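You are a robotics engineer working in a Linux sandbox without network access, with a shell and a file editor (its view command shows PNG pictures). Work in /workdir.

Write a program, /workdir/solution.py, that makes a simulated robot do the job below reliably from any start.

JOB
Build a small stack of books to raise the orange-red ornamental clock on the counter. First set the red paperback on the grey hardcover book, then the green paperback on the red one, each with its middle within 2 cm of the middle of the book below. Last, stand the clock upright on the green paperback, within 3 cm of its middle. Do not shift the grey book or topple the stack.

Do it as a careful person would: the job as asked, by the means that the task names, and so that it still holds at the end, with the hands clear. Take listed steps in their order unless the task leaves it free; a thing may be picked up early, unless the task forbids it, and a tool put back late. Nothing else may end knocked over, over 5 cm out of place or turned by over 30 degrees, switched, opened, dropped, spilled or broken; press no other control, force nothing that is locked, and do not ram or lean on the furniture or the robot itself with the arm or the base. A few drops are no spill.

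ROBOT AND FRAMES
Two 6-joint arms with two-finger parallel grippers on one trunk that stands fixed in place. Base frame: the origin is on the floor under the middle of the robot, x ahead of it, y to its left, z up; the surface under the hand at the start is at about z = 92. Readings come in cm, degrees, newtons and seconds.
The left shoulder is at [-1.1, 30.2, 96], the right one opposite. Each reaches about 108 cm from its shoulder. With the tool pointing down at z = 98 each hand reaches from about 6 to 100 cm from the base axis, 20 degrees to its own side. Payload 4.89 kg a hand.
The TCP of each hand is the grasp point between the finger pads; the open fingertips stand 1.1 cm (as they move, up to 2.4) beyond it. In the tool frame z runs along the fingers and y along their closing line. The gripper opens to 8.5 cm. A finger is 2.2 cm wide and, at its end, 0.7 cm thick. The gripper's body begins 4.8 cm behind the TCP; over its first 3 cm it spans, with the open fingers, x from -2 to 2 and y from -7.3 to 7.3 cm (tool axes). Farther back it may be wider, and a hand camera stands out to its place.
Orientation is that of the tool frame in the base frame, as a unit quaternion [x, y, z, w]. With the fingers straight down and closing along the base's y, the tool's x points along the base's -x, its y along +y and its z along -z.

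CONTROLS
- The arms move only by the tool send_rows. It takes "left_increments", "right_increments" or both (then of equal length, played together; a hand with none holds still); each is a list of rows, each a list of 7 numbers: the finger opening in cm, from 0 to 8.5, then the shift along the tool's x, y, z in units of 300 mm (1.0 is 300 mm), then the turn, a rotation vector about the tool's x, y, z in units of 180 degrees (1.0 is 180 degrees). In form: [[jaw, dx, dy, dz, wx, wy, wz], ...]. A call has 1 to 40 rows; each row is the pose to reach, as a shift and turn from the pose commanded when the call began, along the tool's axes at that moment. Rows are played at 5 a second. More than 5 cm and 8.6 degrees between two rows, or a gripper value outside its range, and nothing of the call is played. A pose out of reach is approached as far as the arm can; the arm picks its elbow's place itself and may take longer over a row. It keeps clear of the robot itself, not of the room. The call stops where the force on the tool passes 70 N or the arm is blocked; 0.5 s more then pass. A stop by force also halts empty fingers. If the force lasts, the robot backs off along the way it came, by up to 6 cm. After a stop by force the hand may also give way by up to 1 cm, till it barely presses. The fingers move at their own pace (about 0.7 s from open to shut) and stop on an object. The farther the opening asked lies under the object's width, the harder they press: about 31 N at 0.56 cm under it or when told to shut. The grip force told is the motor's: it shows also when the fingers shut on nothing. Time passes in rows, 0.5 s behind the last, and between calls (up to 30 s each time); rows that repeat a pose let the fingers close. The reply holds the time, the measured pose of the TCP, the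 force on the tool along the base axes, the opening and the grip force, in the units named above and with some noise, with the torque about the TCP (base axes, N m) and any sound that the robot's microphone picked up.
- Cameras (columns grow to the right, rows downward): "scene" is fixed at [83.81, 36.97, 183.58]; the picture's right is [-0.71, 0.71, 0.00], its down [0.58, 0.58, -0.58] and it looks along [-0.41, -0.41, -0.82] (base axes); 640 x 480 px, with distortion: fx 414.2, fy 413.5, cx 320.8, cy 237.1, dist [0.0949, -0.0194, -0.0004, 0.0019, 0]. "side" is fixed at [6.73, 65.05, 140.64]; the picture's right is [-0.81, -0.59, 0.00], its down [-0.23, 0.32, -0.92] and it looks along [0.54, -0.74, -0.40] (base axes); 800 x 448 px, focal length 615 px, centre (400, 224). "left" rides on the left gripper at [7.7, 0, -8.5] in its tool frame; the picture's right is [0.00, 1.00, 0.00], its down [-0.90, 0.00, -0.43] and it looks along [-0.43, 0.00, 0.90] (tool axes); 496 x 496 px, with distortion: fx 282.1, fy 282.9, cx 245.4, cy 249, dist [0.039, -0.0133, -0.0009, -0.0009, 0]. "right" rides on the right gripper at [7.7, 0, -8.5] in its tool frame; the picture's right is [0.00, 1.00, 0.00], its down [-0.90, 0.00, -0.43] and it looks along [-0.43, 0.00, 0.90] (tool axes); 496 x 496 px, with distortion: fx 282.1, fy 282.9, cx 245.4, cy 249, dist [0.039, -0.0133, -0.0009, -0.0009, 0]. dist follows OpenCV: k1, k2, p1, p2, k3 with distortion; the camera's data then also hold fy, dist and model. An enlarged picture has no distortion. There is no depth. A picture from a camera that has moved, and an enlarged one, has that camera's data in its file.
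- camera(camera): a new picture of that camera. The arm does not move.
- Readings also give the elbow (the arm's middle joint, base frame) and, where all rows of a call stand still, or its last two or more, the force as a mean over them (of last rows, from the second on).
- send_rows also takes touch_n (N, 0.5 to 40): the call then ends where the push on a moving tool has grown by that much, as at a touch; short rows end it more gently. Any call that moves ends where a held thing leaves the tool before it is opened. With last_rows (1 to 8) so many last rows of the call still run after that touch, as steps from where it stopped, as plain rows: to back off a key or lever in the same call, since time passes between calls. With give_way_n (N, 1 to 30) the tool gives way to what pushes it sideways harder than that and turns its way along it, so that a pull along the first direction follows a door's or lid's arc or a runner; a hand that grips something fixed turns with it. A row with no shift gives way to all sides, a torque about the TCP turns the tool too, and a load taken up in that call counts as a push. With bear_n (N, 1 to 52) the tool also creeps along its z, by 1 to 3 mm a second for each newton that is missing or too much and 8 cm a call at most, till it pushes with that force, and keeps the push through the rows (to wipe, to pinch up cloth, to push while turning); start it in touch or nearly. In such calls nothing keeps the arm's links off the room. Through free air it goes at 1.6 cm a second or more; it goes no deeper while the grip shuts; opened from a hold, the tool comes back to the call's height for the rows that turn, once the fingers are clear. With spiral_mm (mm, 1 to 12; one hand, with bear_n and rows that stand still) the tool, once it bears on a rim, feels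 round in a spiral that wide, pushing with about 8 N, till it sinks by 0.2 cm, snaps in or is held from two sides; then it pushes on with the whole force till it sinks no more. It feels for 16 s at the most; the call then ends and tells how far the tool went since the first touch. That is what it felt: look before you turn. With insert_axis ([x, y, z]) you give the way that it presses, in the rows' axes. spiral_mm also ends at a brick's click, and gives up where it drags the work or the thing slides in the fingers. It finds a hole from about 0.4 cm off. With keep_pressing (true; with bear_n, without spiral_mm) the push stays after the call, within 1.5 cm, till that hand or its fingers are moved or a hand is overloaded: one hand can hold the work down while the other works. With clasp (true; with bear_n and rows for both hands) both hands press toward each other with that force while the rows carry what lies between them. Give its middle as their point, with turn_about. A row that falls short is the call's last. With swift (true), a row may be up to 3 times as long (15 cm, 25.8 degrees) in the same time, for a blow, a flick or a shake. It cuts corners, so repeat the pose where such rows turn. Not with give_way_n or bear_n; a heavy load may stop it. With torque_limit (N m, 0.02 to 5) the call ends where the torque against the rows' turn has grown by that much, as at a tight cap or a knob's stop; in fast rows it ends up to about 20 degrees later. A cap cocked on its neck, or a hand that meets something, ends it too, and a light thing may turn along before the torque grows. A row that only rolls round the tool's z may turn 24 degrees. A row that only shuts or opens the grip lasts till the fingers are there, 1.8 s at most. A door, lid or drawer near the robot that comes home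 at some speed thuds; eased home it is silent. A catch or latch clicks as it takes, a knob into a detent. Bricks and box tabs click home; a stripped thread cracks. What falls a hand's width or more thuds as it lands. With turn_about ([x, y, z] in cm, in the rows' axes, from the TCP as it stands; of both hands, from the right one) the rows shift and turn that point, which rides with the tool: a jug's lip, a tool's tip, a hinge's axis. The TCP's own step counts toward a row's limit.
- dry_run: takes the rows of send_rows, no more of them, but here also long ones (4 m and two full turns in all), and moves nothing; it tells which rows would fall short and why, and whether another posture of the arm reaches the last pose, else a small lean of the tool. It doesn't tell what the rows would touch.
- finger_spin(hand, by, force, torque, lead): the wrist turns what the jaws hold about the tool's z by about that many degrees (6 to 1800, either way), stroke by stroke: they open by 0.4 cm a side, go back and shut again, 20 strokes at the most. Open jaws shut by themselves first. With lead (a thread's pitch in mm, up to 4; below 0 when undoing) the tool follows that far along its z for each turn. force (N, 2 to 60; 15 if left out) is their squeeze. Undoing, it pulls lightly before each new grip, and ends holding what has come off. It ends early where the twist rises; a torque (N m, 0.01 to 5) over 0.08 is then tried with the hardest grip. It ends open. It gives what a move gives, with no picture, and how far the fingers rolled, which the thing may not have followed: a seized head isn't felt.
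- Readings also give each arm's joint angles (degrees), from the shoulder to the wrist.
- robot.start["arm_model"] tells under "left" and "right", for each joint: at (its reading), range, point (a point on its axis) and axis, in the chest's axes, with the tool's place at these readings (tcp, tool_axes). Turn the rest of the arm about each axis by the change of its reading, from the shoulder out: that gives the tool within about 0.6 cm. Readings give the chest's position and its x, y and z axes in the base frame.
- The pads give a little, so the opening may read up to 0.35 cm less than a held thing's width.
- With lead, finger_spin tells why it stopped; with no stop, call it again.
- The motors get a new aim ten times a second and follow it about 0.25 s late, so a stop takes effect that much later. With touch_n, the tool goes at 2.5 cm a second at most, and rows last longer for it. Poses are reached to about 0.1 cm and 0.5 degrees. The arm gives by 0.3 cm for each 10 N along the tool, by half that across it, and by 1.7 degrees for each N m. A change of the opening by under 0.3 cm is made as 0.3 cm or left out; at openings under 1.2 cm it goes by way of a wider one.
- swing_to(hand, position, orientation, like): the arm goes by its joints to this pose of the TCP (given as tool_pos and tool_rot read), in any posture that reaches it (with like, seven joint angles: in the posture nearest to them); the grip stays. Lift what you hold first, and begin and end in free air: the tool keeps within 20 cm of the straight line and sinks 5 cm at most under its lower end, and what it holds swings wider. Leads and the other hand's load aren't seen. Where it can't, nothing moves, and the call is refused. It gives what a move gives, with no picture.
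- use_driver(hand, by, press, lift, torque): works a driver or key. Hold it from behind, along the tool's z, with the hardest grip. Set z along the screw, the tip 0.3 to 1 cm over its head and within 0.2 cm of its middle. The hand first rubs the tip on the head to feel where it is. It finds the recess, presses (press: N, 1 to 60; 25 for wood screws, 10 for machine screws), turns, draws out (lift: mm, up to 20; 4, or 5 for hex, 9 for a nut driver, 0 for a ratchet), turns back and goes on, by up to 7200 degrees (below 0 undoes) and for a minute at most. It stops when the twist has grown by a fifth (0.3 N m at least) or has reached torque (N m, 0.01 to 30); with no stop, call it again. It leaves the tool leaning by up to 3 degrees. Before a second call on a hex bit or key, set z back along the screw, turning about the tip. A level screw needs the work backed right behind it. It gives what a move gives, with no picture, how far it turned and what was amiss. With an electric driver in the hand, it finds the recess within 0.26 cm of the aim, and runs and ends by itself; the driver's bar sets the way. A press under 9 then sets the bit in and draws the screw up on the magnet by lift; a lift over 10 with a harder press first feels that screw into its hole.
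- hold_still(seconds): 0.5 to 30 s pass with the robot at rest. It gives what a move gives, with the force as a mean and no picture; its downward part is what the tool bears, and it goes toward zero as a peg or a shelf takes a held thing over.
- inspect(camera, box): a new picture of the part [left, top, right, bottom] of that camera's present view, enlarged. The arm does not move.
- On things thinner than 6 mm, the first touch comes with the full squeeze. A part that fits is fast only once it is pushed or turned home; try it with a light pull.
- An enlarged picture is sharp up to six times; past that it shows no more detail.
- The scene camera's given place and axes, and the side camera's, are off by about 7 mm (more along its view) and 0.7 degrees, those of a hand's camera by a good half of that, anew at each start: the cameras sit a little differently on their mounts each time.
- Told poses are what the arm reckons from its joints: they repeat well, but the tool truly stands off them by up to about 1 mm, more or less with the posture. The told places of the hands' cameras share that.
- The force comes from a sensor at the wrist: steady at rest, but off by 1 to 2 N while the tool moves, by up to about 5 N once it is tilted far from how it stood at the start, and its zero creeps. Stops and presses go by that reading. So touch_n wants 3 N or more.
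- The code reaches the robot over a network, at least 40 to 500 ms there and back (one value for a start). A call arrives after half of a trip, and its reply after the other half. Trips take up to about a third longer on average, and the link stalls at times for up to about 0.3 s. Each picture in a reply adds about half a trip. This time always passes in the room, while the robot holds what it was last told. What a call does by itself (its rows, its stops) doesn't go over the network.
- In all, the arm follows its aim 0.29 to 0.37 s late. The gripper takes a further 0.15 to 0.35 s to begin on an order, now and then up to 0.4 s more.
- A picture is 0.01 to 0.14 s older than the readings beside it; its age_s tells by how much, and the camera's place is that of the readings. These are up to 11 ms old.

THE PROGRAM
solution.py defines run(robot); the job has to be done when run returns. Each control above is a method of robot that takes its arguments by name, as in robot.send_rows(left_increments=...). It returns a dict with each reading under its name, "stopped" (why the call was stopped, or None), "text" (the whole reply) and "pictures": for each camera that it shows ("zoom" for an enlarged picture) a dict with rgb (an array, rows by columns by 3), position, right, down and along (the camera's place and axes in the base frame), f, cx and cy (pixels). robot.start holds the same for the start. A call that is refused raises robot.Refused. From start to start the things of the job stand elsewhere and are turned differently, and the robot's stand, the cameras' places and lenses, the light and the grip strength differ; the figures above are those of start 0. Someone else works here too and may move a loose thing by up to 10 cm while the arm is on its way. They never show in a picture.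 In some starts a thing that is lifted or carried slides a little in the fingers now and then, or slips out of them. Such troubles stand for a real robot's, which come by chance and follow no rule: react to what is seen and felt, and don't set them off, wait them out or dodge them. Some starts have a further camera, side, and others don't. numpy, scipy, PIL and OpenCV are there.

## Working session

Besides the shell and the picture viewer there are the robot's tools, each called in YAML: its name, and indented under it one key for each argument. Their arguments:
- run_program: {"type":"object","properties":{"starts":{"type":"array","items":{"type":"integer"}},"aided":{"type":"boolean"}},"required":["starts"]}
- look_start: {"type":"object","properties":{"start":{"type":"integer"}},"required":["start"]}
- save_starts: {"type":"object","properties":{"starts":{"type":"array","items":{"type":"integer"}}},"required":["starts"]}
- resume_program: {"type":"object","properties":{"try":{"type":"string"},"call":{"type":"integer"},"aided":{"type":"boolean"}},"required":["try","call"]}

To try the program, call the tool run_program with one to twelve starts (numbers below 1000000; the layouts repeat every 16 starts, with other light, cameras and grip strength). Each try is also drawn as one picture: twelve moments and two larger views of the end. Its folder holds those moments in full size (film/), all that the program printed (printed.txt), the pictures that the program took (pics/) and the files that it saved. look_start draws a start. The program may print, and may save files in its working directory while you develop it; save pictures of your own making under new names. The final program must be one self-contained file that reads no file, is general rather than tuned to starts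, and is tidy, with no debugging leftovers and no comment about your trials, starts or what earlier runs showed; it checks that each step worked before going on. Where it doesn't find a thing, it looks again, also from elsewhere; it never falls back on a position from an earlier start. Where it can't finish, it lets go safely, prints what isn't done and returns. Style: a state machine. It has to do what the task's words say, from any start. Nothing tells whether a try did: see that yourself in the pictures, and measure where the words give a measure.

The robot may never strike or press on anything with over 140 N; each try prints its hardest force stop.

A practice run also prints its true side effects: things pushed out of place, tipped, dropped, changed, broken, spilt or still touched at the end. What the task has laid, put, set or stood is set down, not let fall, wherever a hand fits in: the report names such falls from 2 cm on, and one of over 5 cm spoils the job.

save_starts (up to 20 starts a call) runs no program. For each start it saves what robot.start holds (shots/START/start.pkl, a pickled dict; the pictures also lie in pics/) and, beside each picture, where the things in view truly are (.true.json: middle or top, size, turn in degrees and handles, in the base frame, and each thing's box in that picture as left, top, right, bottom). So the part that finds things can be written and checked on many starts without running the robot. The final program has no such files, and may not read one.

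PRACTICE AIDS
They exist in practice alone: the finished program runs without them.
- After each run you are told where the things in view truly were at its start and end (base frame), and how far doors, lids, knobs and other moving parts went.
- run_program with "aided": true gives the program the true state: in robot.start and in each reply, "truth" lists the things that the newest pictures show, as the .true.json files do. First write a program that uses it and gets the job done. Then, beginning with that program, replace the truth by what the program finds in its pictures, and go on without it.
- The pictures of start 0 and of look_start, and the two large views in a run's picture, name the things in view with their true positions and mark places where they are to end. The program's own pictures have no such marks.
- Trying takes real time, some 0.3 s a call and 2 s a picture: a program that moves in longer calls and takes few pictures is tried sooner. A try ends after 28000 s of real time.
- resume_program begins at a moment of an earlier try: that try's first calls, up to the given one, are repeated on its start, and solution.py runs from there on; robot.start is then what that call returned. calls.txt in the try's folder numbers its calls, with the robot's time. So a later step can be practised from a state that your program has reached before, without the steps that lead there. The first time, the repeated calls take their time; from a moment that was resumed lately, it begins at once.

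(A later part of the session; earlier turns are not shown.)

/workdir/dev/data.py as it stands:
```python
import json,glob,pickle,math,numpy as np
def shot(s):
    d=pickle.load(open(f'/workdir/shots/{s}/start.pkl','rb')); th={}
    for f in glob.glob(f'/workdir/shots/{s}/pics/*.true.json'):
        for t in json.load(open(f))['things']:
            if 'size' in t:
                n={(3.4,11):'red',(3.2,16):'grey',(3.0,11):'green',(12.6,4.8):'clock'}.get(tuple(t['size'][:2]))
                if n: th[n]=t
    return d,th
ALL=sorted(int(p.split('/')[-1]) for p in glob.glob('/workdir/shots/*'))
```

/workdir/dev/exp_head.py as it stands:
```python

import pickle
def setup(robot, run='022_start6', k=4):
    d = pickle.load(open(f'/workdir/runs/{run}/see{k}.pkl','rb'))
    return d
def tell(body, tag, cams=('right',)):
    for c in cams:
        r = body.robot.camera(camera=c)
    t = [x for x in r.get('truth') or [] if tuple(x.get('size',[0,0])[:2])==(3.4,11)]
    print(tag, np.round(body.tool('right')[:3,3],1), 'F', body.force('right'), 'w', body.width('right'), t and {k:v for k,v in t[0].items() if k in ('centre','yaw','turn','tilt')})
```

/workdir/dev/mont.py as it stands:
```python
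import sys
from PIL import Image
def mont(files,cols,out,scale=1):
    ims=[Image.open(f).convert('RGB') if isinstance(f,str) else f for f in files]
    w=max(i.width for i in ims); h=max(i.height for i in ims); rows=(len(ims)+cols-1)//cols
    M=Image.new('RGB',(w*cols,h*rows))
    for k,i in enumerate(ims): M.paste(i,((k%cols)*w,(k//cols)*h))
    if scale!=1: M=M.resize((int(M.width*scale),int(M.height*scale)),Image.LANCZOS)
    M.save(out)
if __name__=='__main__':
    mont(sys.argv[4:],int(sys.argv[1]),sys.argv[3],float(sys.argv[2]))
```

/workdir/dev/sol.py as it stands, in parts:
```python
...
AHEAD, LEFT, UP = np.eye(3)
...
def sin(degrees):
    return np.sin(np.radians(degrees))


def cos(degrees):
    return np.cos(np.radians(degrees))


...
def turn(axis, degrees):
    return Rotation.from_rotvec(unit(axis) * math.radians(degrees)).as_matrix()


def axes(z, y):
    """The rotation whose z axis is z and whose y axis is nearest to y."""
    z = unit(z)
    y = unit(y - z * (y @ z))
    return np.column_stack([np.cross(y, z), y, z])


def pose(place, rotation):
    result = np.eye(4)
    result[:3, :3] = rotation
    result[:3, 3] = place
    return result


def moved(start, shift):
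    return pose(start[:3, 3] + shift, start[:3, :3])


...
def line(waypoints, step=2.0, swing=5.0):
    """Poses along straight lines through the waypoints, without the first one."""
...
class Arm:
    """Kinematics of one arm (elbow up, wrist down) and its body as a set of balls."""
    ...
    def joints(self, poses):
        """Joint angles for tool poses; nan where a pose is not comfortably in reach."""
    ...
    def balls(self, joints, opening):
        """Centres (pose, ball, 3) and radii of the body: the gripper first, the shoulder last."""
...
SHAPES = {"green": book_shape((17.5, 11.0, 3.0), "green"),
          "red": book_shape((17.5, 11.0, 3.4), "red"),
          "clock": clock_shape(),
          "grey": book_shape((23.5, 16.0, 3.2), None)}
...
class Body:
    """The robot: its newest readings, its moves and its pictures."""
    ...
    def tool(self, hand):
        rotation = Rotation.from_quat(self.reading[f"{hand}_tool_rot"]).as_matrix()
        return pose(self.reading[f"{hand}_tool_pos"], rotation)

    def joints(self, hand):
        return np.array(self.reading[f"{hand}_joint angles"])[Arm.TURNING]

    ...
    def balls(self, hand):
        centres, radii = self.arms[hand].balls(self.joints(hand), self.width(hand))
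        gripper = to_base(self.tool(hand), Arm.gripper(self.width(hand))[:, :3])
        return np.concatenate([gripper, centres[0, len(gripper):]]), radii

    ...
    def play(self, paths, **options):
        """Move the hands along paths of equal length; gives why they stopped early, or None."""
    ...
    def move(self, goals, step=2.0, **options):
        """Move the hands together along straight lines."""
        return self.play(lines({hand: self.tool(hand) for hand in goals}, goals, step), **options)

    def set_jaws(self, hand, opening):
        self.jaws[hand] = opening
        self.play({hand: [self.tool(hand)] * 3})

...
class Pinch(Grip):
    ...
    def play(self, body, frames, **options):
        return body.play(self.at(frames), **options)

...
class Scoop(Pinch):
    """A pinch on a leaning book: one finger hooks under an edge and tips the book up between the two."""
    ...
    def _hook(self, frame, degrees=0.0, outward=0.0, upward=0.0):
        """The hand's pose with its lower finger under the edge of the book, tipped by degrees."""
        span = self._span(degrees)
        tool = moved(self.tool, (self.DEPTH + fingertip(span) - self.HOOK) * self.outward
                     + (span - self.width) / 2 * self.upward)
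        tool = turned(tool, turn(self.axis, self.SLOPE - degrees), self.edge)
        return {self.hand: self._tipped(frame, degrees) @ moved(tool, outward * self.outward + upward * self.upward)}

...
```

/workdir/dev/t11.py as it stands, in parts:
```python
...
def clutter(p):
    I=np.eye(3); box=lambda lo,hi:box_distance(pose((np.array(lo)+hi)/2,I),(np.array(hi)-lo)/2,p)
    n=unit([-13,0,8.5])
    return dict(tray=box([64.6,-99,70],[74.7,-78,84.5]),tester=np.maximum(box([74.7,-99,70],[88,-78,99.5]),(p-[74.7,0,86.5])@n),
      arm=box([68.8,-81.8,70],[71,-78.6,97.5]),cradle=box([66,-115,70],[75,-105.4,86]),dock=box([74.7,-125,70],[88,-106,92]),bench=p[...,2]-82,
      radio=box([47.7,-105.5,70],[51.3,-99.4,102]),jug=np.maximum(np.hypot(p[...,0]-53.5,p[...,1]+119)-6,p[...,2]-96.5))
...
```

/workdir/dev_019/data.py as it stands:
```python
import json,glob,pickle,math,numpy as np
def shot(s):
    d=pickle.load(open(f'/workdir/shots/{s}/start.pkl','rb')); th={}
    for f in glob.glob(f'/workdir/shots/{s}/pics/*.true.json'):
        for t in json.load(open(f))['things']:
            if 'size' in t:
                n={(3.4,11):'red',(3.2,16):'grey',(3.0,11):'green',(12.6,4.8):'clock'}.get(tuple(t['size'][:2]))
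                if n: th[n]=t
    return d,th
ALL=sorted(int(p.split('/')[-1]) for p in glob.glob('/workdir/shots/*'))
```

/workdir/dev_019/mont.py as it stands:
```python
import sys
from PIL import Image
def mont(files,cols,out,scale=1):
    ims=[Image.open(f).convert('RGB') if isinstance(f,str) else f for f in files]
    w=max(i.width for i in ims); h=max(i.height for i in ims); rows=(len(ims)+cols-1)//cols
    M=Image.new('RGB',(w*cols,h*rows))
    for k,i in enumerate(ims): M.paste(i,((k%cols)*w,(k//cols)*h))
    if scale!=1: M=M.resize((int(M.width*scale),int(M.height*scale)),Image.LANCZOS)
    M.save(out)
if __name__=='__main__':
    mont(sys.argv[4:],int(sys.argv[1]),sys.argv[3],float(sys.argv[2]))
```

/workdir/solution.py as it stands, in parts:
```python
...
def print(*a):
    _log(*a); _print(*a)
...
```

```bash
cd /workdir/runs; sed -n 1,200p 027_start22/log.txt | grep -v '^[A-Z_]* \(red\|None\)$' | sed 's/green ([^|]*| //; s/| clock.*//' | cut -c1-230 | head -60; echo; sed -n 1,45p 027_start6/log.txt | grep -v '^[A-Z_]* \(red\|None\)$' | sed 's/green ([^|]*| //; s/| clock.*//' | cut -c1-230
```

```text
  see0 #0 12.8s red (63.1 -104.4 87.2) s13 q0.65/146 d8.40 e(0.9 -0.1 0.8) 
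  #1 t18.9 rows 25 r[64.86, -92.53, 113.19] F[0.6, -2.5, 0.7] w8.52  
  see1 #5 5.8s red (62.7 -103.8 87.5) s19 q0.79/224 d0.86 e(0.5 0.5 1.1) 
  #6 t30.1 rows 9 r[54.38, -102.05, 114.78] F[-0.1, 0.5, -0.4] w8.52  
  see2 #10 4.4s red (62.5 -104.1 87.6) s19 q0.79/238 d0.88 e(0.3 0.2 1.2) 
   plan 2.6s red grey Scoop ['right'] cost 79.30246121977723 (0, -1) [-0.62 -0.79 -0.01]
  #11 t44.1 rows 17 l[49.62, 18.34, 116.83] F[0.7, 1.6, 1.9] w8.52  
  #12 t47.7 rows 12 r[66.01, -100.4, 111.53] F[0.2, -2.5, 0.5] w8.52  
  see3 #16 4.6s red (62.4 -103.9 87.4) s19 q0.78/288 d0.73 e(0.2 0.4 1.0) 
  #17 t56.0 rows 1 r[65.87, -100.22, 111.19] F[0.2, -2.6, 0.9] w8.52  
  #18 t64.5 rows 37 r[65.37, -101.98, 93.19] F[0.5, -2.2, 1.2] w8.52  
  #19 t67.1 rows 8 r[66.42, -102.66, 89.67] F[0.4, -2.2, 0.7] w8.52  
  #20 t70.8 rows 13 r[67.06, -103.17, 87.5] F[-1.7, -2.2, 3.6] w8.52  
  #21 t73.4 rows 8 r[65.39, -104.9, 87.86] F[1.2, -2.2, -0.8] w8.52  
  #22 t76.4 rows 3 r[65.5, -104.62, 88.93] F[1.4, 4.3, 16.0] w5.84  
  #23 t79.7 rows 22 r[65.74, -102.74, 90.93] F[0.3, -1.8, 1.5] w0.0 stopped in row 11 (right hand): the held thing left the tool; the commanded pose is now the measured one 
GRASP: the hand was stopped while it tipped a book up
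  #24 t82.3 rows 3 r[65.83, -102.74, 90.79] F[0.6, -2.7, 1.0] w8.48  
  #25 t85.0 rows 8 r[66.41, -100.46, 97.35] F[0.4, -2.7, 0.8] w8.48  
  see4 #29 4.3s red (60.3 -105.9 87.2) s18 q0.78/267 d0.81 e(0.3 0.6 0.8) 
  #30 t99.6 rows 34 r[47.88, -24.35, 119.12] F[0.4, 0.8, -0.9] w8.48  
  see5 #34 3.4s red (59.7 -105.1 86.9) s19 q0.83/240 d3.26 e(-0.3 1.4 0.5) 
  #35 t111.4 rows 24 r[60.79, -95.85, 113.71] F[0.4, -0.6, 0.3] w8.48  
  see6 #39 4.5s red (60.2 -106.4 87.4) s19 q0.87/323 d0.69 e(0.2 0.1 1.0) 
  #40 t122.2 rows 14 r[51.95, -104.16, 114.72] F[0.0, 0.9, 0.5] w8.48  
  see7 #44 4.0s red (60.1 -106.4 87.4) s19 q0.85/299 d0.74 e(0.1 0.1 1.0) 
   plan 2.4s red grey Scoop ['right'] cost 84.06094278787987 (0, -1) [-0.71 -0.7   0.  ]
  #45 t133.6 rows 7 l[48.86, 30.85, 125.19] F[0.5, 1.1, 1.7] w8.52  
  #46 t137.1 rows 12 r[64.05, -103.14, 111.3] F[0.3, -2.9, 0.8] w8.48  
  see8 #50 4.3s red (60.2 -106.1 87.3) s19 q0.87/310 d0.60 e(0.2 0.4 0.9) 
  #51 t145.1 rows 1 r[64.08, -102.84, 111.21] F[0.3, -3.1, 0.9] w8.48  
  #52 t153.6 rows 37 r[63.38, -104.45, 93.17] F[0.5, -2.7, 0.9] w8.48  
  #53 t156.2 rows 8 r[64.3, -105.4, 89.6] F[0.3, -2.8, 1.0] w8.48  
  #54 t159.7 rows 12 r[64.86, -105.92, 87.44] F[0.2, -3.1, 3.4] w8.52  
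  #55 t162.3 rows 8 r[63.05, -107.47, 87.85] F[2.2, -2.2, 0.0] w8.48  
  #56 t165.4 rows 3 r[63.16, -107.4, 88.73] F[3.2, -2.7, 13.5] w5.72  
  #57 t171.0 rows 23 r[62.17, -105.06, 93.65] F[0.9, -2.6, -2.7] w3.4  
  #58 t174.1 rows 15 r[61.74, -106.18, 92.3] F[0.3, -2.8, -1.7] w3.4 stopped in row 11 (right hand): the force on the tool changed by as much as was asked; the commanded pose now  
  #59 t176.1 rows 3 r[61.78, -106.15, 92.3] F[0.8, -2.4, 0.3] w4.28  
  #60 t180.2 rows 15 r[61.0, -108.13, 89.53] F[1.1, -2.0, 1.3] w4.24  
  #61 t182.2 rows 3 r[61.03, -108.12, 89.54] F[0.1, -1.7, 1.2] w4.24  
  #62 t186.6 rows 20 r[61.2, -105.74, 108.71] F[0.5, -2.9, 0.4] w0.0 stopped in row 18 (right hand): the held thing left the tool; the commanded pose is now the measured one ['heard: thud']
GRASP: the hand was stopped while it tipped a book up
  #63 t189.2 rows 3 r[61.21, -105.73, 108.72] F[0.7, -2.9, 0.3] w8.4  
  see9 #67 5.0s red (61.5 -103.8 87.3) s25 q0.89/259 d0.64 e(0.2 0.7 0.8) 
  #68 t199.2 rows 7 l[49.21, 17.28, 116.84] F[0.7, 1.6, 2.5] w8.52  
  #69 t207.5 rows 36 r[47.69, -24.48, 118.87] F[0.0, 0.6, -1.2] w8.4  
  see10 #73 4.1s red (61.5 -103.8 87.3) s25 q0.87/221 d2.97 e(0.2 0.7 0.8) 
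  #74 t222.3 rows 35 r[63.22, -93.41, 113.81] F[0.7, -1.7, 0.1] w8.4  
  see11 #78 4.5s red (61.6 -104.0 87.4) s25 q0.91/314 d0.59 e(0.3 0.5 0.9) 
  #79 t232.3 rows 9 r[53.31, -102.16, 114.68] F[0.2, -0.4, 0.2] w8.4  
  see12 #83 4.5s red (61.5 -104.1 87.5) s25 q0.90/281 d0.65 e(0.2 0.4 1.0) 
   plan 2.4s red grey Scoop ['right'] cost 41.881836212429 (0, -1) [ 0.24 -0.96  0.11]
  #84 t247.3 rows 23 r[59.21, -95.33, 110.62] F[-1.5, -1.1, 0.1] w8.4  
  see13 #88 4.6s red (61.1 -104.0 87.3) s25 q0.90/287 d0.40 e(-0.2 0.5 0.8) 
  #89 t255.7 rows 1 r[58.93, -95.44, 110.45] F[-1.1, -1.1, 0.0] w8.4  
  #90 t264.1 rows 37 r[60.0, -96.68, 92.44] F[-1.4, -1.0, 0.2] w8.4  
  #91 t266.8 rows 8 r[61.6, -96.73, 89.03] F[-1.3, -1.1, 0.2] w8.4  
  #92 t270.4 rows 13 r[62.62, -96.72, 86.79] F[-1.3, -1.0, 0.8] w8.44  
  #93 t273.1 rows 8 r[62.94, -99.06, 87.6] F[-1.4, -0.9, -0.4] w8.4  

  see0 #0 7.7s red (62.4 -103.5 87.3) s19 q0.77/117 d3.56 e(0.2 0.8 0.9) 
  #1 t12.4 rows 17 r[61.25, -95.09, 114.62] F[-0.5, 0.1, -0.4] w8.53  
  see1 #5 4.5s red (61.8 -103.8 86.7) s19 q0.86/200 d0.72 e(-0.4 0.5 0.3) 
  #6 t20.9 rows 8 r[49.81, -104.38, 112.68] F[0.1, -0.8, -0.3] w8.53  
  see2 #10 4.6s red (61.8 -103.9 86.7) s19 q0.86/214 d0.72 e(-0.4 0.4 0.3) 
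   plan 2.8s red grey Scoop ['right'] cost 79.30785326691802 (0, 1) [-0.62 -0.78 -0.  ]
  #11 t34.1 rows 18 l[48.62, 18.43, 116.78] F[-1.2, -1.5, 1.1] w8.53  
  #12 t38.4 rows 17 r[65.29, -100.07, 110.55] F[-0.7, 0.7, 0.3] w8.53  
  see3 #16 2.1s red (61.5 -104.0 86.5) s19 q0.90/271 d0.55 e(-0.7 0.3 0.1) 
  #17 t42.9 rows 1 r[65.0, -100.32, 110.41] F[-0.7, 0.7, 0.3] w8.53  
  #18 t51.2 rows 37 r[64.48, -102.01, 92.34] F[-0.9, 0.7, 1.1] w8.53  
  #19 t53.7 rows 8 r[65.57, -102.82, 88.74] F[-1.0, 0.8, 0.7] w8.53  
  #20 t56.4 rows 12 r[65.99, -103.18, 87.39] F[-0.6, -0.4, 1.1] w8.53 stopped in row 10 (right hand): the force on the tool changed by as much as was asked; the commanded pose now  
  #21 t58.8 rows 8 r[64.26, -104.86, 87.95] F[0.0, 1.4, -0.5] w8.53  
  #22 t61.6 rows 3 r[64.31, -104.67, 88.73] F[0.7, 2.8, 12.1] w5.87  
  #23 t67.5 rows 22 r[63.32, -102.66, 93.62] F[-0.4, 0.1, -1.0] w3.64  
  #24 t69.9 rows 15 r[63.09, -103.48, 92.75] F[-0.4, 1.4, 1.1] w3.38 stopped in row 8 (right hand): the force on the tool changed by as much as was asked; the commanded pose now l 
  #25 t71.8 rows 3 r[63.11, -103.45, 92.69] F[-0.4, 1.2, -0.2] w4.28  
  #26 t75.7 rows 15 r[62.6, -105.52, 89.97] F[0.2, 1.2, 1.1] w4.28  
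  #27 t77.6 rows 3 r[62.58, -105.51, 90.02] F[-0.5, -0.3, 3.6] w3.49  
  #28 t82.4 rows 20 r[62.15, -103.07, 111.98] F[-0.8, 0.5, -2.8] w3.49  
  #29 t91.1 rows 36 r[55.95, -53.49, 109.54] F[-0.2, -0.9, -3.1] w3.49  
  see4 #33 2.2s red (51.8 -51.4 107.3) s23 q0.96/272 d0.62 e(-0.5 0.2 -0.6) 
     in hand [-3.5  3.8  0. ] [-0.38 -0.92  0.01]
  #34 t99.6 rows 19 r[53.5, -27.98, 108.28] F[0.2, -1.1, -3.5] w3.49  
  see5 #38 1.9s red (49.7 -25.4 106.0) s37 q0.79/179 d0.79 e(-0.5 0.3 -0.5) 
     in hand [-3.5  3.7  0. ] [-0.38 -0.92  0.01]
  #39 t107.6 rows 19 r[51.76, -6.52, 106.86] F[0.4, -1.9, -4.7] w3.49  
  see6 #43 2.1s red (47.8 -4.7 103.8) s42 q0.84/143 d0.75 e(-0.8 -0.8 -1.4) 
     in hand [-3.9  3.5  0.7] [-0.38 -0.9   0.23]
  #44 t113.3 rows 7 r[52.23, -5.93, 107.23] F[0.4, -2.1, -4.5] w3.49  
  see7 #48 1.6s red (48.4 -3.9 105.4) s22 q0.85/99 d0.71 e(-0.6 -0.9 -0.7) 
```

View /workdir/runs/027_start6/film.png

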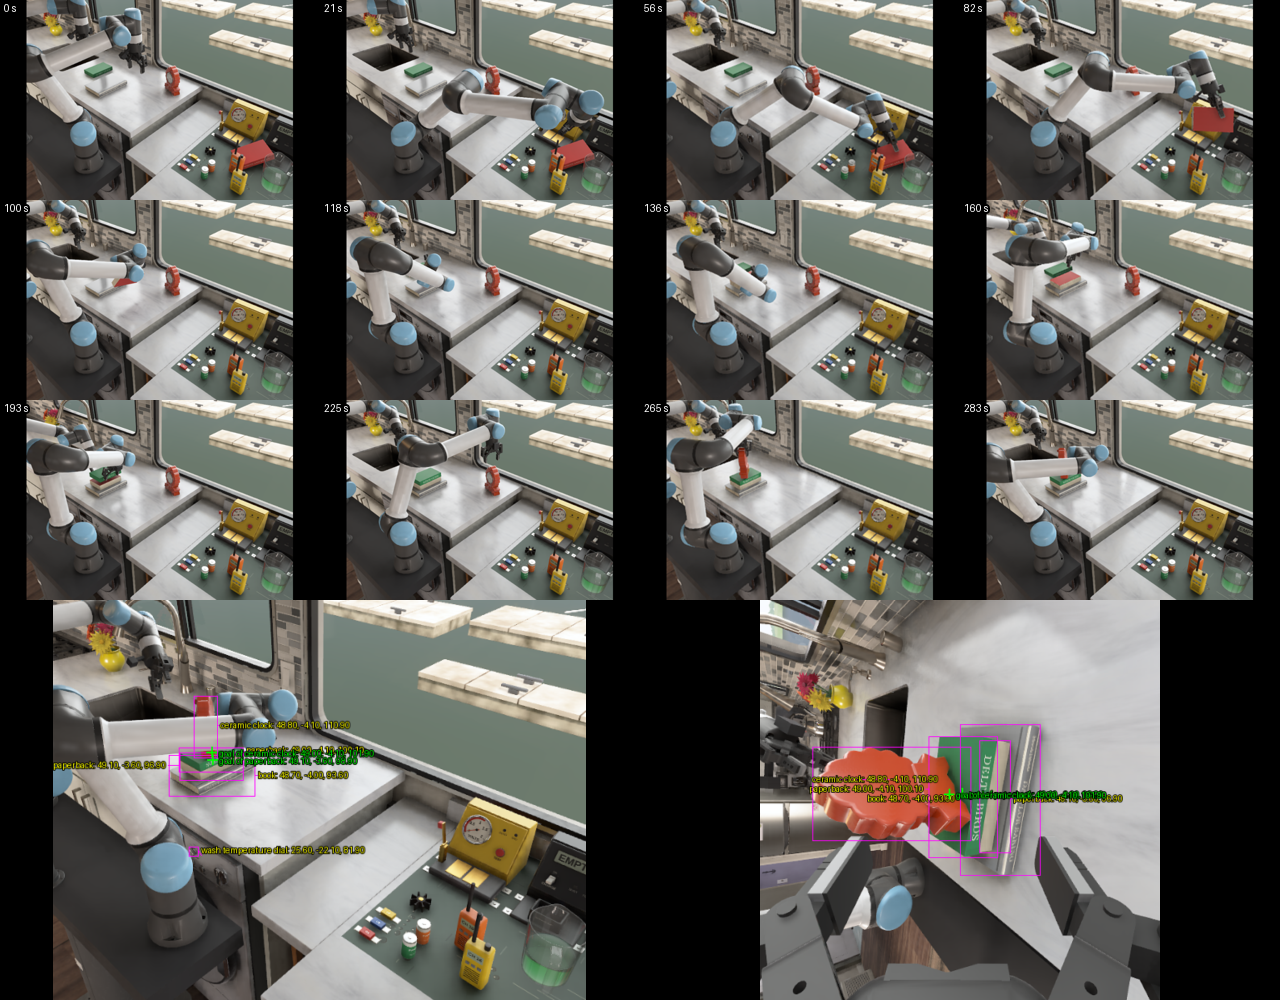

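```bash
cd /workdir/dev; sed -n 1,400p ../runs/027_start22/log.txt | grep -v '^[A-Z_]* \(red\|None\)$' | sed 's/green ([^|]*| //; s/| clock.*//' | cut -c1-200 | sed -n 61,75p; cat > exp1.py <<'EOF'
def run(robot):
    body = Body(robot)
    print(robot.start['text'])
    tell(body,'closed')
    r = robot.hold_still(seconds=1.0); print(r['right_grip_width'], r['right_grip_force'])
    body.jaws['right'] = 0.0
    for k in range(3):
        body.move({'right': moved(body.tool('right'), 2*UP)}, 0.5); tell(body,'up'); print(body.reading['right_grip_force'])
EOF
cat sol.py exp_head.py exp1.py > ../solution.py
```

```text
  #94 t275.1 rows 3 r[62.78, -98.96, 88.02] F[-5.4, 2.3, 5.4] w6.84  
  #95 t283.1 rows 31 r[58.5, -99.82, 97.41] F[-1.9, -0.1, -0.8] w3.68  
  #96 t284.7 rows 14 r[58.54, -99.95, 97.36] F[-1.8, -0.7, -0.1] w3.64 stopped in row 3 (right hand): the force on the tool changed by as much as was asked; the commanded pose now l 
  #97 t286.5 rows 3 r[58.6, -99.91, 97.32] F[-1.6, -0.8, -0.1] w4.2  
  #98 t290.6 rows 15 r[60.29, -101.75, 94.89] F[-1.5, -0.6, 0.0] w4.2  
  #99 t292.8 rows 3 r[60.28, -101.76, 94.88] F[-1.4, -0.6, 0.0] w0.0  
GRASP: the grip missed the red paperback
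  #100 t295.3 rows 3 r[60.28, -101.76, 94.88] F[-1.5, -0.5, -0.1] w8.4  
  #101 t297.8 rows 7 r[58.47, -99.68, 101.39] F[-1.2, -0.9, 0.0] w8.4  
  see14 #105 4.1s red (58.7 -106.2 84.9) s6 q0.86/259 d0.34 e(-0.3 0.6 0.6) 
  #106 t313.1 rows 38 r[44.65, -24.03, 118.78] F[-0.6, 1.5, -1.2] w8.4  
  see15 #110 3.6s red (58.7 -106.2 84.9) s6 q0.82/196 d3.15 e(-0.3 0.6 0.6) 
  #111 t326.7 rows 31 r[61.03, -94.45, 110.92] F[1.0, -2.9, 0.4] w8.4  
  see16 #115 4.3s red (58.8 -106.2 85.0) s6 q0.87/268 d0.65 e(-0.2 0.6 0.7) 
  #116 t336.4 rows 9 r[50.67, -103.98, 112.24] F[0.6, -0.4, 0.1] w8.4  
```

resume_program:
  try: "027_start22"
  call: 61
  aided: true

```text
start 22: the program ran to its end; ended at 192 s after 8 calls; force stops 0; side effects: book g2 is still touched; picture: runs/028_start22/film.png
truly, at the start (base frame, cm): paperback middle [62.2, -104.3, 86.4], turned 142.0 degrees; book middle [48.7, -4.0, 93.6], turned -180.0 degrees; paperback middle [58.7, 18.0, 93.5], turned 178.0 degrees; ceramic clock middle [74.6, -40.8, 101.3], turned -108.0 degrees; detergent drawer middle [31.6, 7.6, 78.8], slid to 0.0 (shut 0.0, open 15.0); wash temperature dial middle [25.6, -22.1, 81.9], turned to -60.0 degrees (shut -60.0, open 60.0)
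truly, at the end (base frame, cm): paperback middle [58.1, -105.7, 93.6], turned -149.0 degrees; book middle [48.7, -4.0, 93.6], turned -180.0 degrees; paperback middle [58.7, 18.0, 93.5], turned 178.0 degrees; ceramic clock middle [74.6, -40.8, 101.3], turned -108.0 degrees; jug of green brass cleaning solution middle [52.7, -119.8, 89.2], turned -168.0 degrees; charging dock switch middle [75.7, -109.5, 90.2], turned to -25.0 degrees (shut -25.0, open 25.0); orange handheld radio middle [47.1, -102.7, 92.0], turned -109.0 degrees; yellow handheld radio middle [41.1, -108.0, 92.0], turned -90.0 degrees; orange flashlight cell middle [43.0, -93.0, 84.9], turned 0.0 degrees; rubber pump impeller middle [53.0, -86.0, 83.1], turned 0.0 degrees; tarnished brass hose barb middle [52.0, -132.0, 83.9], turned 96.0 degrees; tester plus contact arm middle [70.0, -80.6, 95.4], turned to 100.0 degrees (shut 0.0, open 100.0); green flashlight cell middle [37.0, -93.0, 84.9], turned 0.0 degrees; tarnished brass shackle middle [44.5, -131.9, 82.7], turned 88.0 degrees; ultrasonic cleaner lid middle [74.5, -139.0, 97.0], turned to -0.0 degrees (shut 0.0, open 100.0); yellow fuse middle [44.0, -82.0, 82.5], turned 90.0 degrees
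truly, parts that move: detergent drawer slides from 0 (shut) to 150 (open) mm: 0 at the start, 0 to 0 on the way, 0 at the end; wash temperature dial turns from -60 (shut) to 60 (open) degrees: -60 at the start, -60 to -60 on the way, -60 at the end; tester plus contact arm turns from 0 (shut) to 100 (open) degrees: 100 at the start, 100 to 100 on the way, 100 at the end; tester button slides from 0 (shut) to 3 (open) mm: -0 at the start, -0 to -0 on the way, -0 at the end; charging dock switch turns from -25 (shut) to 25 (open) degrees: -25 at the start, -25 to -25 on the way, -25 at the end; ultrasonic cleaner lid turns from 0 (shut) to 100 (open) degrees: -0 at the start, -0 to -0 on the way, -0 at the end
t: 182.2
left_tool_pos: [48.9, 30.82, 125.15]
left_tool_rot: [0.062, 0.872, -0.451, -0.179]
left_force: [0.7, 1.4, 2.1]
left_mean force: [0.51, 1.48, 2.07]
left_torque: [0.17, -0.02, -0.08]
left_grip_width: 8.52
left_grip_force: 0.0
left_joint angles: [-22.9, 7.7, 0.0, 71.2, 28.7, 55.8, -47.5]
left_elbow: [11.5, 43.61, 138.08]
right_tool_pos: [61.03, -108.12, 89.53]
right_tool_rot: [0.416, 0.847, -0.329, 0.036]
right_force: [0.1, -1.7, 1.2]
right_mean force: [0.76, -2.21, 1.36]
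right_torque: [0.29, -0.05, -0.09]
right_grip_width: 4.24
right_grip_force: 27.9
right_joint angles: [-50.5, 52.7, 0.0, 63.2, 138.1, 122.6, -4.7]
right_elbow: [28.1, -67.62, 121.79]
right joints allow a turn about the tool's z of: [180.0, -170.0]
chest position: [-0.01, -0.01, 96.02]
chest axes: [[1.0, 0.0, 0.0], [0.0, 1.0, 0.0], [0.0, 0.0, 1.0]]
closed [  61.  -108.1   89.5] F [ 0.1 -1.7  1.2] w 4.24 {'centre': [58.1, -105.7, 87.6], 'yaw': -149.0, 'tilt': 90}
4.24 28.2
up [  61.1 -108.2   91.5] F [ 0.6 -2.9 -2.6] w 4.24 {'centre': [58.1, -105.7, 89.5], 'yaw': -149.0, 'tilt': 90}
27.9
up [  61.  -108.1   93.5] F [ 0.6 -2.8 -2.6] w 4.24 {'centre': [58.1, -105.7, 91.6], 'yaw': -149.0, 'tilt': 90}
27.6
up [  61.1 -108.1   95.6] F [ 0.4 -3.1 -2.5] w 4.24 {'centre': [58.1, -105.7, 93.6], 'yaw': -149.0, 'tilt': 90}
28.1
```

```bash
cd /workdir/dev; python3 mont.py 2 1.4 /tmp/m.png $(ls ../runs/028_start22/pics/*right.png | tail -4 | sed -n '1p;4p')
```

```text
(no output)
```

View /tmp/m.png

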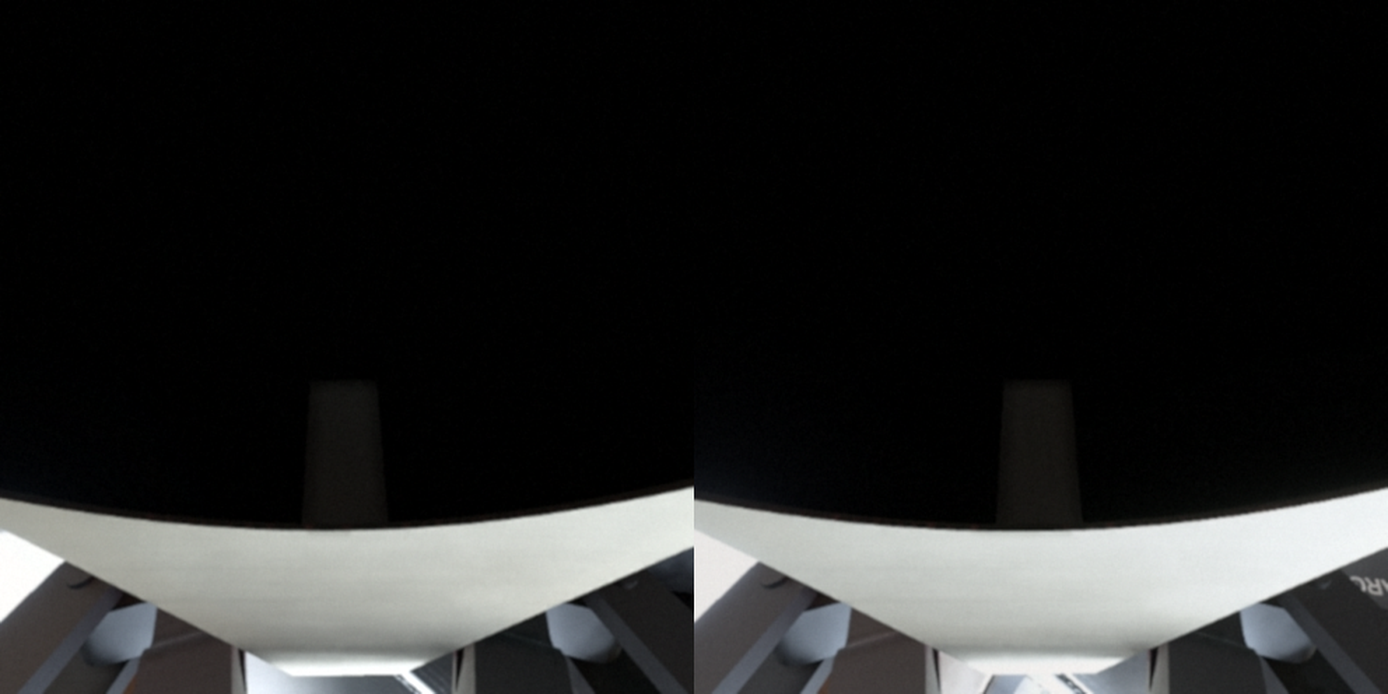

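```bash
cd /workdir/dev; cat > exp1.py <<'EOF'
def run(robot):
    body = Body(robot); half = SHAPES['red'].half
    g = Scoop('right', pose([-3,3.3,0], np.array([[1,0,0],[0,0,-1],[0,1,0.]])), half, LEFT, -UP, 18*UP, 0)
    F = body.tool('right') @ np.linalg.inv(g._hook(np.eye(4),0,-0.6,0.5)['right'])
    body.jaws['right'] = 8.4
    tell(body,'hooked')
    body.set_jaws('right',0); tell(body,'closed')
    path = line([body.tool('right')]+[g._hook(F,d)['right'] for d in (14,21,28)],0.4)
    for k in range(0,len(path),2):
        print(body.play({'right':path[k:k+2]})); tell(body,np.round(path[k:k+2][-1][:3,3],1))
EOF
cat sol.py exp_head.py exp1.py > ../solution.py
```

```text
(no output)
```

resume_program:
  try: "027_start22"
  call: 21
  aided: true

```text
start 22: the program ran to its end; ended at 92 s after 17 calls; force stops 0; side effects: none; picture: runs/029_start22/film.png
truly, at the start (base frame, cm): paperback middle [62.2, -104.3, 86.4], turned 142.0 degrees; book middle [48.7, -4.0, 93.6], turned -180.0 degrees; paperback middle [58.7, 18.0, 93.5], turned 178.0 degrees; ceramic clock middle [74.6, -40.8, 101.3], turned -108.0 degrees; detergent drawer middle [31.6, 7.6, 78.8], slid to 0.0 (shut 0.0, open 15.0); wash temperature dial middle [25.6, -22.1, 81.9], turned to -60.0 degrees (shut -60.0, open 60.0)
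truly, at the end (base frame, cm): paperback middle [59.4, -108.1, 86.4], turned 146.0 degrees; book middle [48.7, -4.0, 93.6], turned -180.0 degrees; paperback middle [58.7, 18.0, 93.5], turned 178.0 degrees; ceramic clock middle [74.6, -40.8, 101.3], turned -108.0 degrees; charging dock switch middle [75.7, -109.5, 90.2], turned to -25.0 degrees (shut -25.0, open 25.0); orange handheld radio middle [48.2, -102.6, 92.0], turned -105.0 degrees; jug of green brass cleaning solution middle [53.5, -119.0, 89.2], turned -160.0 degrees; tester plus contact arm middle [70.0, -80.6, 95.4], turned to 100.0 degrees (shut 0.0, open 100.0); rubber pump impeller middle [53.0, -86.0, 83.1], turned 0.0 degrees; orange flashlight cell middle [43.0, -93.0, 84.9], turned 0.0 degrees; yellow handheld radio middle [41.1, -108.0, 92.0], turned -90.0 degrees; green flashlight cell middle [37.0, -93.0, 84.9], turned 0.0 degrees; yellow fuse middle [44.0, -82.0, 82.5], turned 90.0 degrees; tarnished brass hose barb middle [52.0, -132.0, 83.9], turned 96.0 degrees; blue fuse middle [39.5, -82.0, 82.5], turned 90.0 degrees; red fuse middle [35.0, -82.0, 82.5], turned 90.0 degrees
truly, parts that move: detergent drawer slides from 0 (shut) to 150 (open) mm: 0 at the start, 0 to 0 on the way, 0 at the end; wash temperature dial turns from -60 (shut) to 60 (open) degrees: -60 at the start, -60 to -60 on the way, -60 at the end; tester plus contact arm turns from 0 (shut) to 100 (open) degrees: 100 at the start, 100 to 100 on the way, 100 at the end; tester button slides from 0 (shut) to 3 (open) mm: -0 at the start, -0 to -0 on the way, -0 at the end; charging dock switch turns from -25 (shut) to 25 (open) degrees: -25 at the start, -25 to -25 on the way, -25 at the end; ultrasonic cleaner lid turns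 from 0 (shut) to 100 (open) degrees: -0 at the start, -0 to -0 on the way, -0 at the end
hooked [  65.4 -104.9   87.8] F [ 1.2 -2.2 -0.8] w 8.52 {'centre': [62.0, -104.4, 86.4], 'yaw': 141.0, 'tilt': 109}
closed [  65.5 -104.7   89.1] F [0.3 1.  8.4] w 5.68 {'centre': [60.8, -106.3, 86.7], 'yaw': 172.0, 'tilt': 104}
None
[  65.7 -104.1   89.3] [  65.5 -104.3   89.6] F [-3.  -4.8 10. ] w 5.0 {'centre': [60.7, -106.2, 86.7], 'yaw': 180.0, 'tilt': 103}
stopped in row 2 (right hand): the held thing left the tool; the commanded pose is now the measured one
[  65.9 -103.5   89.6] [  66.1 -103.    90.8] F [ 3.   3.2 16.9] w 0.0 {'centre': [59.9, -106.6, 86.9], 'yaw': 110.0, 'tilt': 108}
None
[  66.1 -102.8   89.9] [  66.2 -103.    90.3] F [ 2.9  1.5 28.2] w 0.0 {'centre': [59.8, -106.8, 87.6], 'yaw': 90.0, 'tilt': 107}
None
[  66.  -102.6   90.5] [  65.8 -102.7   88.6] F [ 0.7 -2.8  0.3] w 0.0 {'centre': [59.4, -108.1, 86.4], 'yaw': 146.0, 'tilt': 109}
None
[  65.9 -102.4   91. ] [  65.9 -102.4   91.2] F [ 0.6 -2.7  0.2] w 0.0 {'centre': [59.4, -108.1, 86.4], 'yaw': 146.0, 'tilt': 109}
None
[  65.7 -102.3   91.6] [  65.7 -102.4   91.6] F [ 0.5 -2.7  0.4] w 0.0 {'centre': [59.4, -108.1, 86.4], 'yaw': 146.0, 'tilt': 109}
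None
[  65.6 -102.3   92.2] [  65.6 -102.2   92.1] F [ 0.8 -2.9  0.4] w 0.0 {'centre': [59.4, -108.1, 86.4], 'yaw': 146.0, 'tilt': 109}
```

```bash
cd /workdir/dev; cat > t12.py <<'EOF'
from t11 import *
d,_=shot(6); arm=Arm('right',d); half=SHAPES['red'].half
F=pose([62.2,-104.3,86.4],turn(UP,142)@turn(LEFT,19)@turn(AHEAD,180))
for slope in (48,50,52,54):
  Scoop.SLOPE=slope; Scoop.HOOK=(8.5*cos(slope)-3.4)/sin(slope)-0.05
  for lean in (0,10,-10,20,-20):
    g=Scoop('right',pose([-3,3.3,0],axes(turn(UP,lean)@-LEFT,np.array([0,0,-1.]))),half,LEFT,-UP,18*UP,0)
    if np.isnan(arm.joints(g._hook(F)['right'])).any() or g._hook(F)['right'][0,0]>0:
        g=Scoop('right',pose([-3,3.3,0],axes(turn(UP,lean)@-LEFT,UP)),half,LEFT,-UP,18*UP,0)
    out={}
    for st in (g._hook(F,0,1.8,5),g._hook(F,0,1.8,-0.2),g._hook(F,0,0,0),g._hook(F,0,-0.6,0.5)):
        q=arm.joints(st['right']); c,r=arm.balls(q,8.5)
        for k,v in clutter(c[0]).items():
            out[k]=min(out.get(k,(9,0)),((v-r).min().round(1),(v-r).argmin()))
    print(slope,'h%.1f'%Scoop.HOOK,lean,st['right'][:3,2].round(2),q.round(0),*[f'{k} {v[0]}#{v[1]}' for k,v in out.items() if v[0]<3.5])
EOF
python3 t12.py
```

```text
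48 h3.0 0 [-0.22 -0.68 -0.7 ] [[-46.  56.  63. 145. 129. -10.]] tray 0.0#14 tester 2.1#15 arm 0.0#28 cradle 0.6#6 bench 0.9#9 radio 2.7#31
48 h3.0 10 [-0.35 -0.56 -0.75] [[-46.  59.  53. 124. 130.  -1.]] tray 0.2#14 tester 1.5#15 arm 1.6#27 cradle 0.6#6 bench 0.9#9 radio 2.3#31
48 h3.0 -10 [-0.09 -0.77 -0.64] [[-47.  56.  71. 164. 126. -18.]] tray -0.3#14 tester 2.7#15 arm -0.4#26 cradle 0.6#6 bench 0.9#9
48 h3.0 20 [-0.46 -0.44 -0.77] [[-46.  64.  37. 101. 129.   7.]] tray 0.4#14 tester 0.9#15 cradle 0.6#6 dock 2.7#18 bench 1.0#9
48 h3.0 -20 [ 0.05 -0.83 -0.55] [[-48.  56.  76. 182. 122. -25.]] tray -0.6#14 tester 3.2#14 arm 0.7#25 cradle 0.7#6 bench 0.8#9
50 h2.6 0 [-0.2  -0.66 -0.72] [[-46.  55.  64. 145. 127. -10.]] tray 0.4#14 tester 2.1#14 arm 0.7#28 cradle 0.9#6 bench 1.1#9 radio 2.5#31
50 h2.6 10 [-0.33 -0.55 -0.77] [[-46.  58.  53. 124. 128.  -2.]] tray 0.6#14 tester 1.5#14 arm 2.3#27 cradle 0.9#6 bench 1.2#9 radio 2.1#31
50 h2.6 -10 [-0.07 -0.75 -0.66] [[-47.  55.  71. 164. 124. -18.]] tray 0.1#14 tester 2.6#14 arm 0.3#26 cradle 0.9#6 bench 1.1#9
50 h2.6 20 [-0.44 -0.42 -0.79] [[-46.  64.  38. 102. 128.   6.]] tray 0.7#14 tester 1.1#14 cradle 0.9#6 dock 3.0#18 bench 1.2#9
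50 h2.6 -20 [ 0.07 -0.82 -0.57] [[-48.  55.  77. 181. 120. -24.]] tray -0.3#14 tester 3.2#14 arm 1.4#25 cradle 1.0#6 bench 1.1#9
52 h2.3 0 [-0.18 -0.64 -0.75] [[-47.  55.  64. 144. 125. -10.]] tray 0.8#14 tester 2.1#14 arm 1.5#28 cradle 1.2#6 bench 1.4#9 radio 2.3#31
52 h2.3 10 [-0.3  -0.53 -0.79] [[-47.  57.  54. 124. 126.  -3.]] tray 0.9#14 tester 1.5#14 arm 3.0#27 cradle 1.2#6 bench 1.4#9 radio 2.0#31
52 h2.3 -10 [-0.04 -0.73 -0.68] [[-47.  54.  72. 163. 122. -17.]] tray 0.5#14 tester 2.6#14 arm 1.0#26 cradle 1.2#6 bench 1.3#9
52 h2.3 20 [-0.42 -0.41 -0.81] [[-47.  63.  39. 102. 126.   4.]] tray 1.0#14 tester 1.0#14 cradle 1.2#6 dock 3.2#18 bench 1.5#9
52 h2.3 -20 [ 0.09 -0.8  -0.59] [[-48.  54.  78. 180. 118. -23.]] tray 0.1#14 tester 3.2#14 arm 2.2#25 cradle 1.3#6 bench 1.3#9
54 h1.9 0 [-0.15 -0.63 -0.76] [[-47.  54.  65. 144. 123. -10.]] tray 0.8#10 tester 2.1#14 arm 2.2#28 cradle 1.5#6 bench 1.6#9 radio 2.0#31
54 h1.9 10 [-0.28 -0.51 -0.81] [[-47.  57.  54. 124. 124.  -3.]] tray 0.9#10 tester 1.6#14 cradle 1.5#6 bench 1.7#9 radio 1.9#31
54 h1.9 -10 [-0.02 -0.72 -0.7 ] [[-48.  53.  73. 162. 120. -17.]] tray 0.8#11 tester 2.6#14 arm 1.8#26 cradle 1.5#6 bench 1.6#9
54 h1.9 20 [-0.4  -0.39 -0.83] [[-47.  62.  39. 102. 124.   3.]] tray 1.0#10 tester 1.2#14 cradle 1.5#6 bench 1.7#9
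54 h1.9 -20 [ 0.11 -0.79 -0.61] [[-49.  53.  78. 179. 116. -23.]] tray 0.5#14 tester 3.2#14 arm 2.8#23 cradle 1.5#6 bench 1.6#9
```

```bash
cd /workdir/dev; cat > exp1.py <<'EOF'
def run(robot):
    body = Body(robot); half = SHAPES['red'].half
    g = Scoop('right', pose([-3,3.3,0], np.array([[1,0,0],[0,0,-1],[0,1,0.]])), half, LEFT, -UP, 18*UP, 0)
    F = body.tool('right') @ np.linalg.inv(g._hook(np.eye(4),0,-0.6,0.5)['right'])
    body.jaws['right'] = 8.4
    body.set_jaws('right',0); tell(body,'closed')
    t = body.tool('right'); n = F[:3,:3] @ -UP
    path = line([t, moved(t, 5.2*n)],0.4)
    for k in range(0,len(path),3):
        print(body.play({'right':path[k:k+3]})); tell(body,np.round(path[k:k+3][-1][:3,3],1))
EOF
cat sol.py exp_head.py exp1.py > ../solution.py
```

```text
(no output)
```

resume_program:
  try: "027_start22"
  call: 21
  aided: true

```text
start 22: the program ran to its end; ended at 91 s after 12 calls; force stops 0; side effects: book g2 is still touched; picture: runs/030_start22/film.png
truly, at the start (base frame, cm): paperback middle [62.2, -104.3, 86.4], turned 142.0 degrees; book middle [48.7, -4.0, 93.6], turned -180.0 degrees; paperback middle [58.7, 18.0, 93.5], turned 178.0 degrees; ceramic clock middle [74.6, -40.8, 101.3], turned -108.0 degrees; detergent drawer middle [31.6, 7.6, 78.8], slid to 0.0 (shut 0.0, open 15.0); wash temperature dial middle [25.6, -22.1, 81.9], turned to -60.0 degrees (shut -60.0, open 60.0)
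truly, at the end (base frame, cm): paperback middle [59.6, -105.9, 88.5], turned -147.0 degrees; book middle [48.7, -4.0, 93.6], turned -180.0 degrees; paperback middle [58.7, 18.0, 93.5], turned 178.0 degrees; ceramic clock middle [74.6, -40.8, 101.3], turned -108.0 degrees; charging dock switch middle [75.7, -109.5, 90.2], turned to -25.0 degrees (shut -25.0, open 25.0); orange handheld radio middle [48.5, -102.6, 92.0], turned -105.0 degrees; jug of green brass cleaning solution middle [53.5, -119.0, 89.2], turned -160.0 degrees; rubber pump impeller middle [53.0, -86.0, 83.1], turned 0.0 degrees; tester plus contact arm middle [70.0, -80.6, 95.4], turned to 100.0 degrees (shut 0.0, open 100.0); yellow handheld radio middle [41.1, -108.0, 92.0], turned -90.0 degrees; orange flashlight cell middle [43.0, -93.0, 84.9], turned 0.0 degrees; green flashlight cell middle [37.0, -93.0, 84.9], turned 0.0 degrees; yellow fuse middle [44.0, -82.0, 82.5], turned 90.0 degrees; tarnished brass hose barb middle [52.0, -132.0, 83.9], turned 96.0 degrees; blue fuse middle [39.5, -82.0, 82.5], turned 90.0 degrees; tarnished brass shackle middle [44.5, -131.9, 82.7], turned 88.0 degrees
truly, parts that move: detergent drawer slides from 0 (shut) to 150 (open) mm: 0 at the start, 0 to 0 on the way, 0 at the end; wash temperature dial turns from -60 (shut) to 60 (open) degrees: -60 at the start, -60 to -60 on the way, -60 at the end; charging dock switch turns from -25 (shut) to 25 (open) degrees: -25 at the start, -25 to -25 on the way, -25 at the end; tester plus contact arm turns from 0 (shut) to 100 (open) degrees: 100 at the start, 100 to 100 on the way, 100 at the end
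closed [  65.5 -104.6   88.9] F [ 1.4  4.3 16. ] w 5.84 {'centre': [61.0, -106.0, 86.6], 'yaw': 151.0, 'tilt': 107}
None
[  65.2 -104.4   90.1] [  65.1 -104.6   89.6] F [ 2.9 -2.   8. ] w 4.96 {'centre': [60.4, -106.6, 86.7], 'yaw': -177.0, 'tilt': 103}
None
[  64.9 -104.1   91.2] [  64.8 -104.3   90.7] F [ 2.4 -4.6  2.9] w 4.36 {'centre': [60.0, -106.6, 87.2], 'yaw': -158.0, 'tilt': 101}
None
[  64.5 -103.9   92.4] [  64.4 -103.9   92.2] F [ 0.4 -3.3  0.9] w 3.96 {'centre': [59.7, -106.3, 87.9], 'yaw': -153.0, 'tilt': 101}
None
[  64.2 -103.7   93.5] [  64.3 -103.7   93.4] F [ 1.3 -3.4 -0.2] w 3.68 {'centre': [59.7, -106.1, 88.4], 'yaw': -150.0, 'tilt': 102}
None
[  64.1 -103.6   93.9] [  64.2 -103.6   93.9] F [ 1.4 -2.9  0. ] w 3.6 {'centre': [59.6, -105.9, 88.5], 'yaw': -147.0, 'tilt': 101}
```

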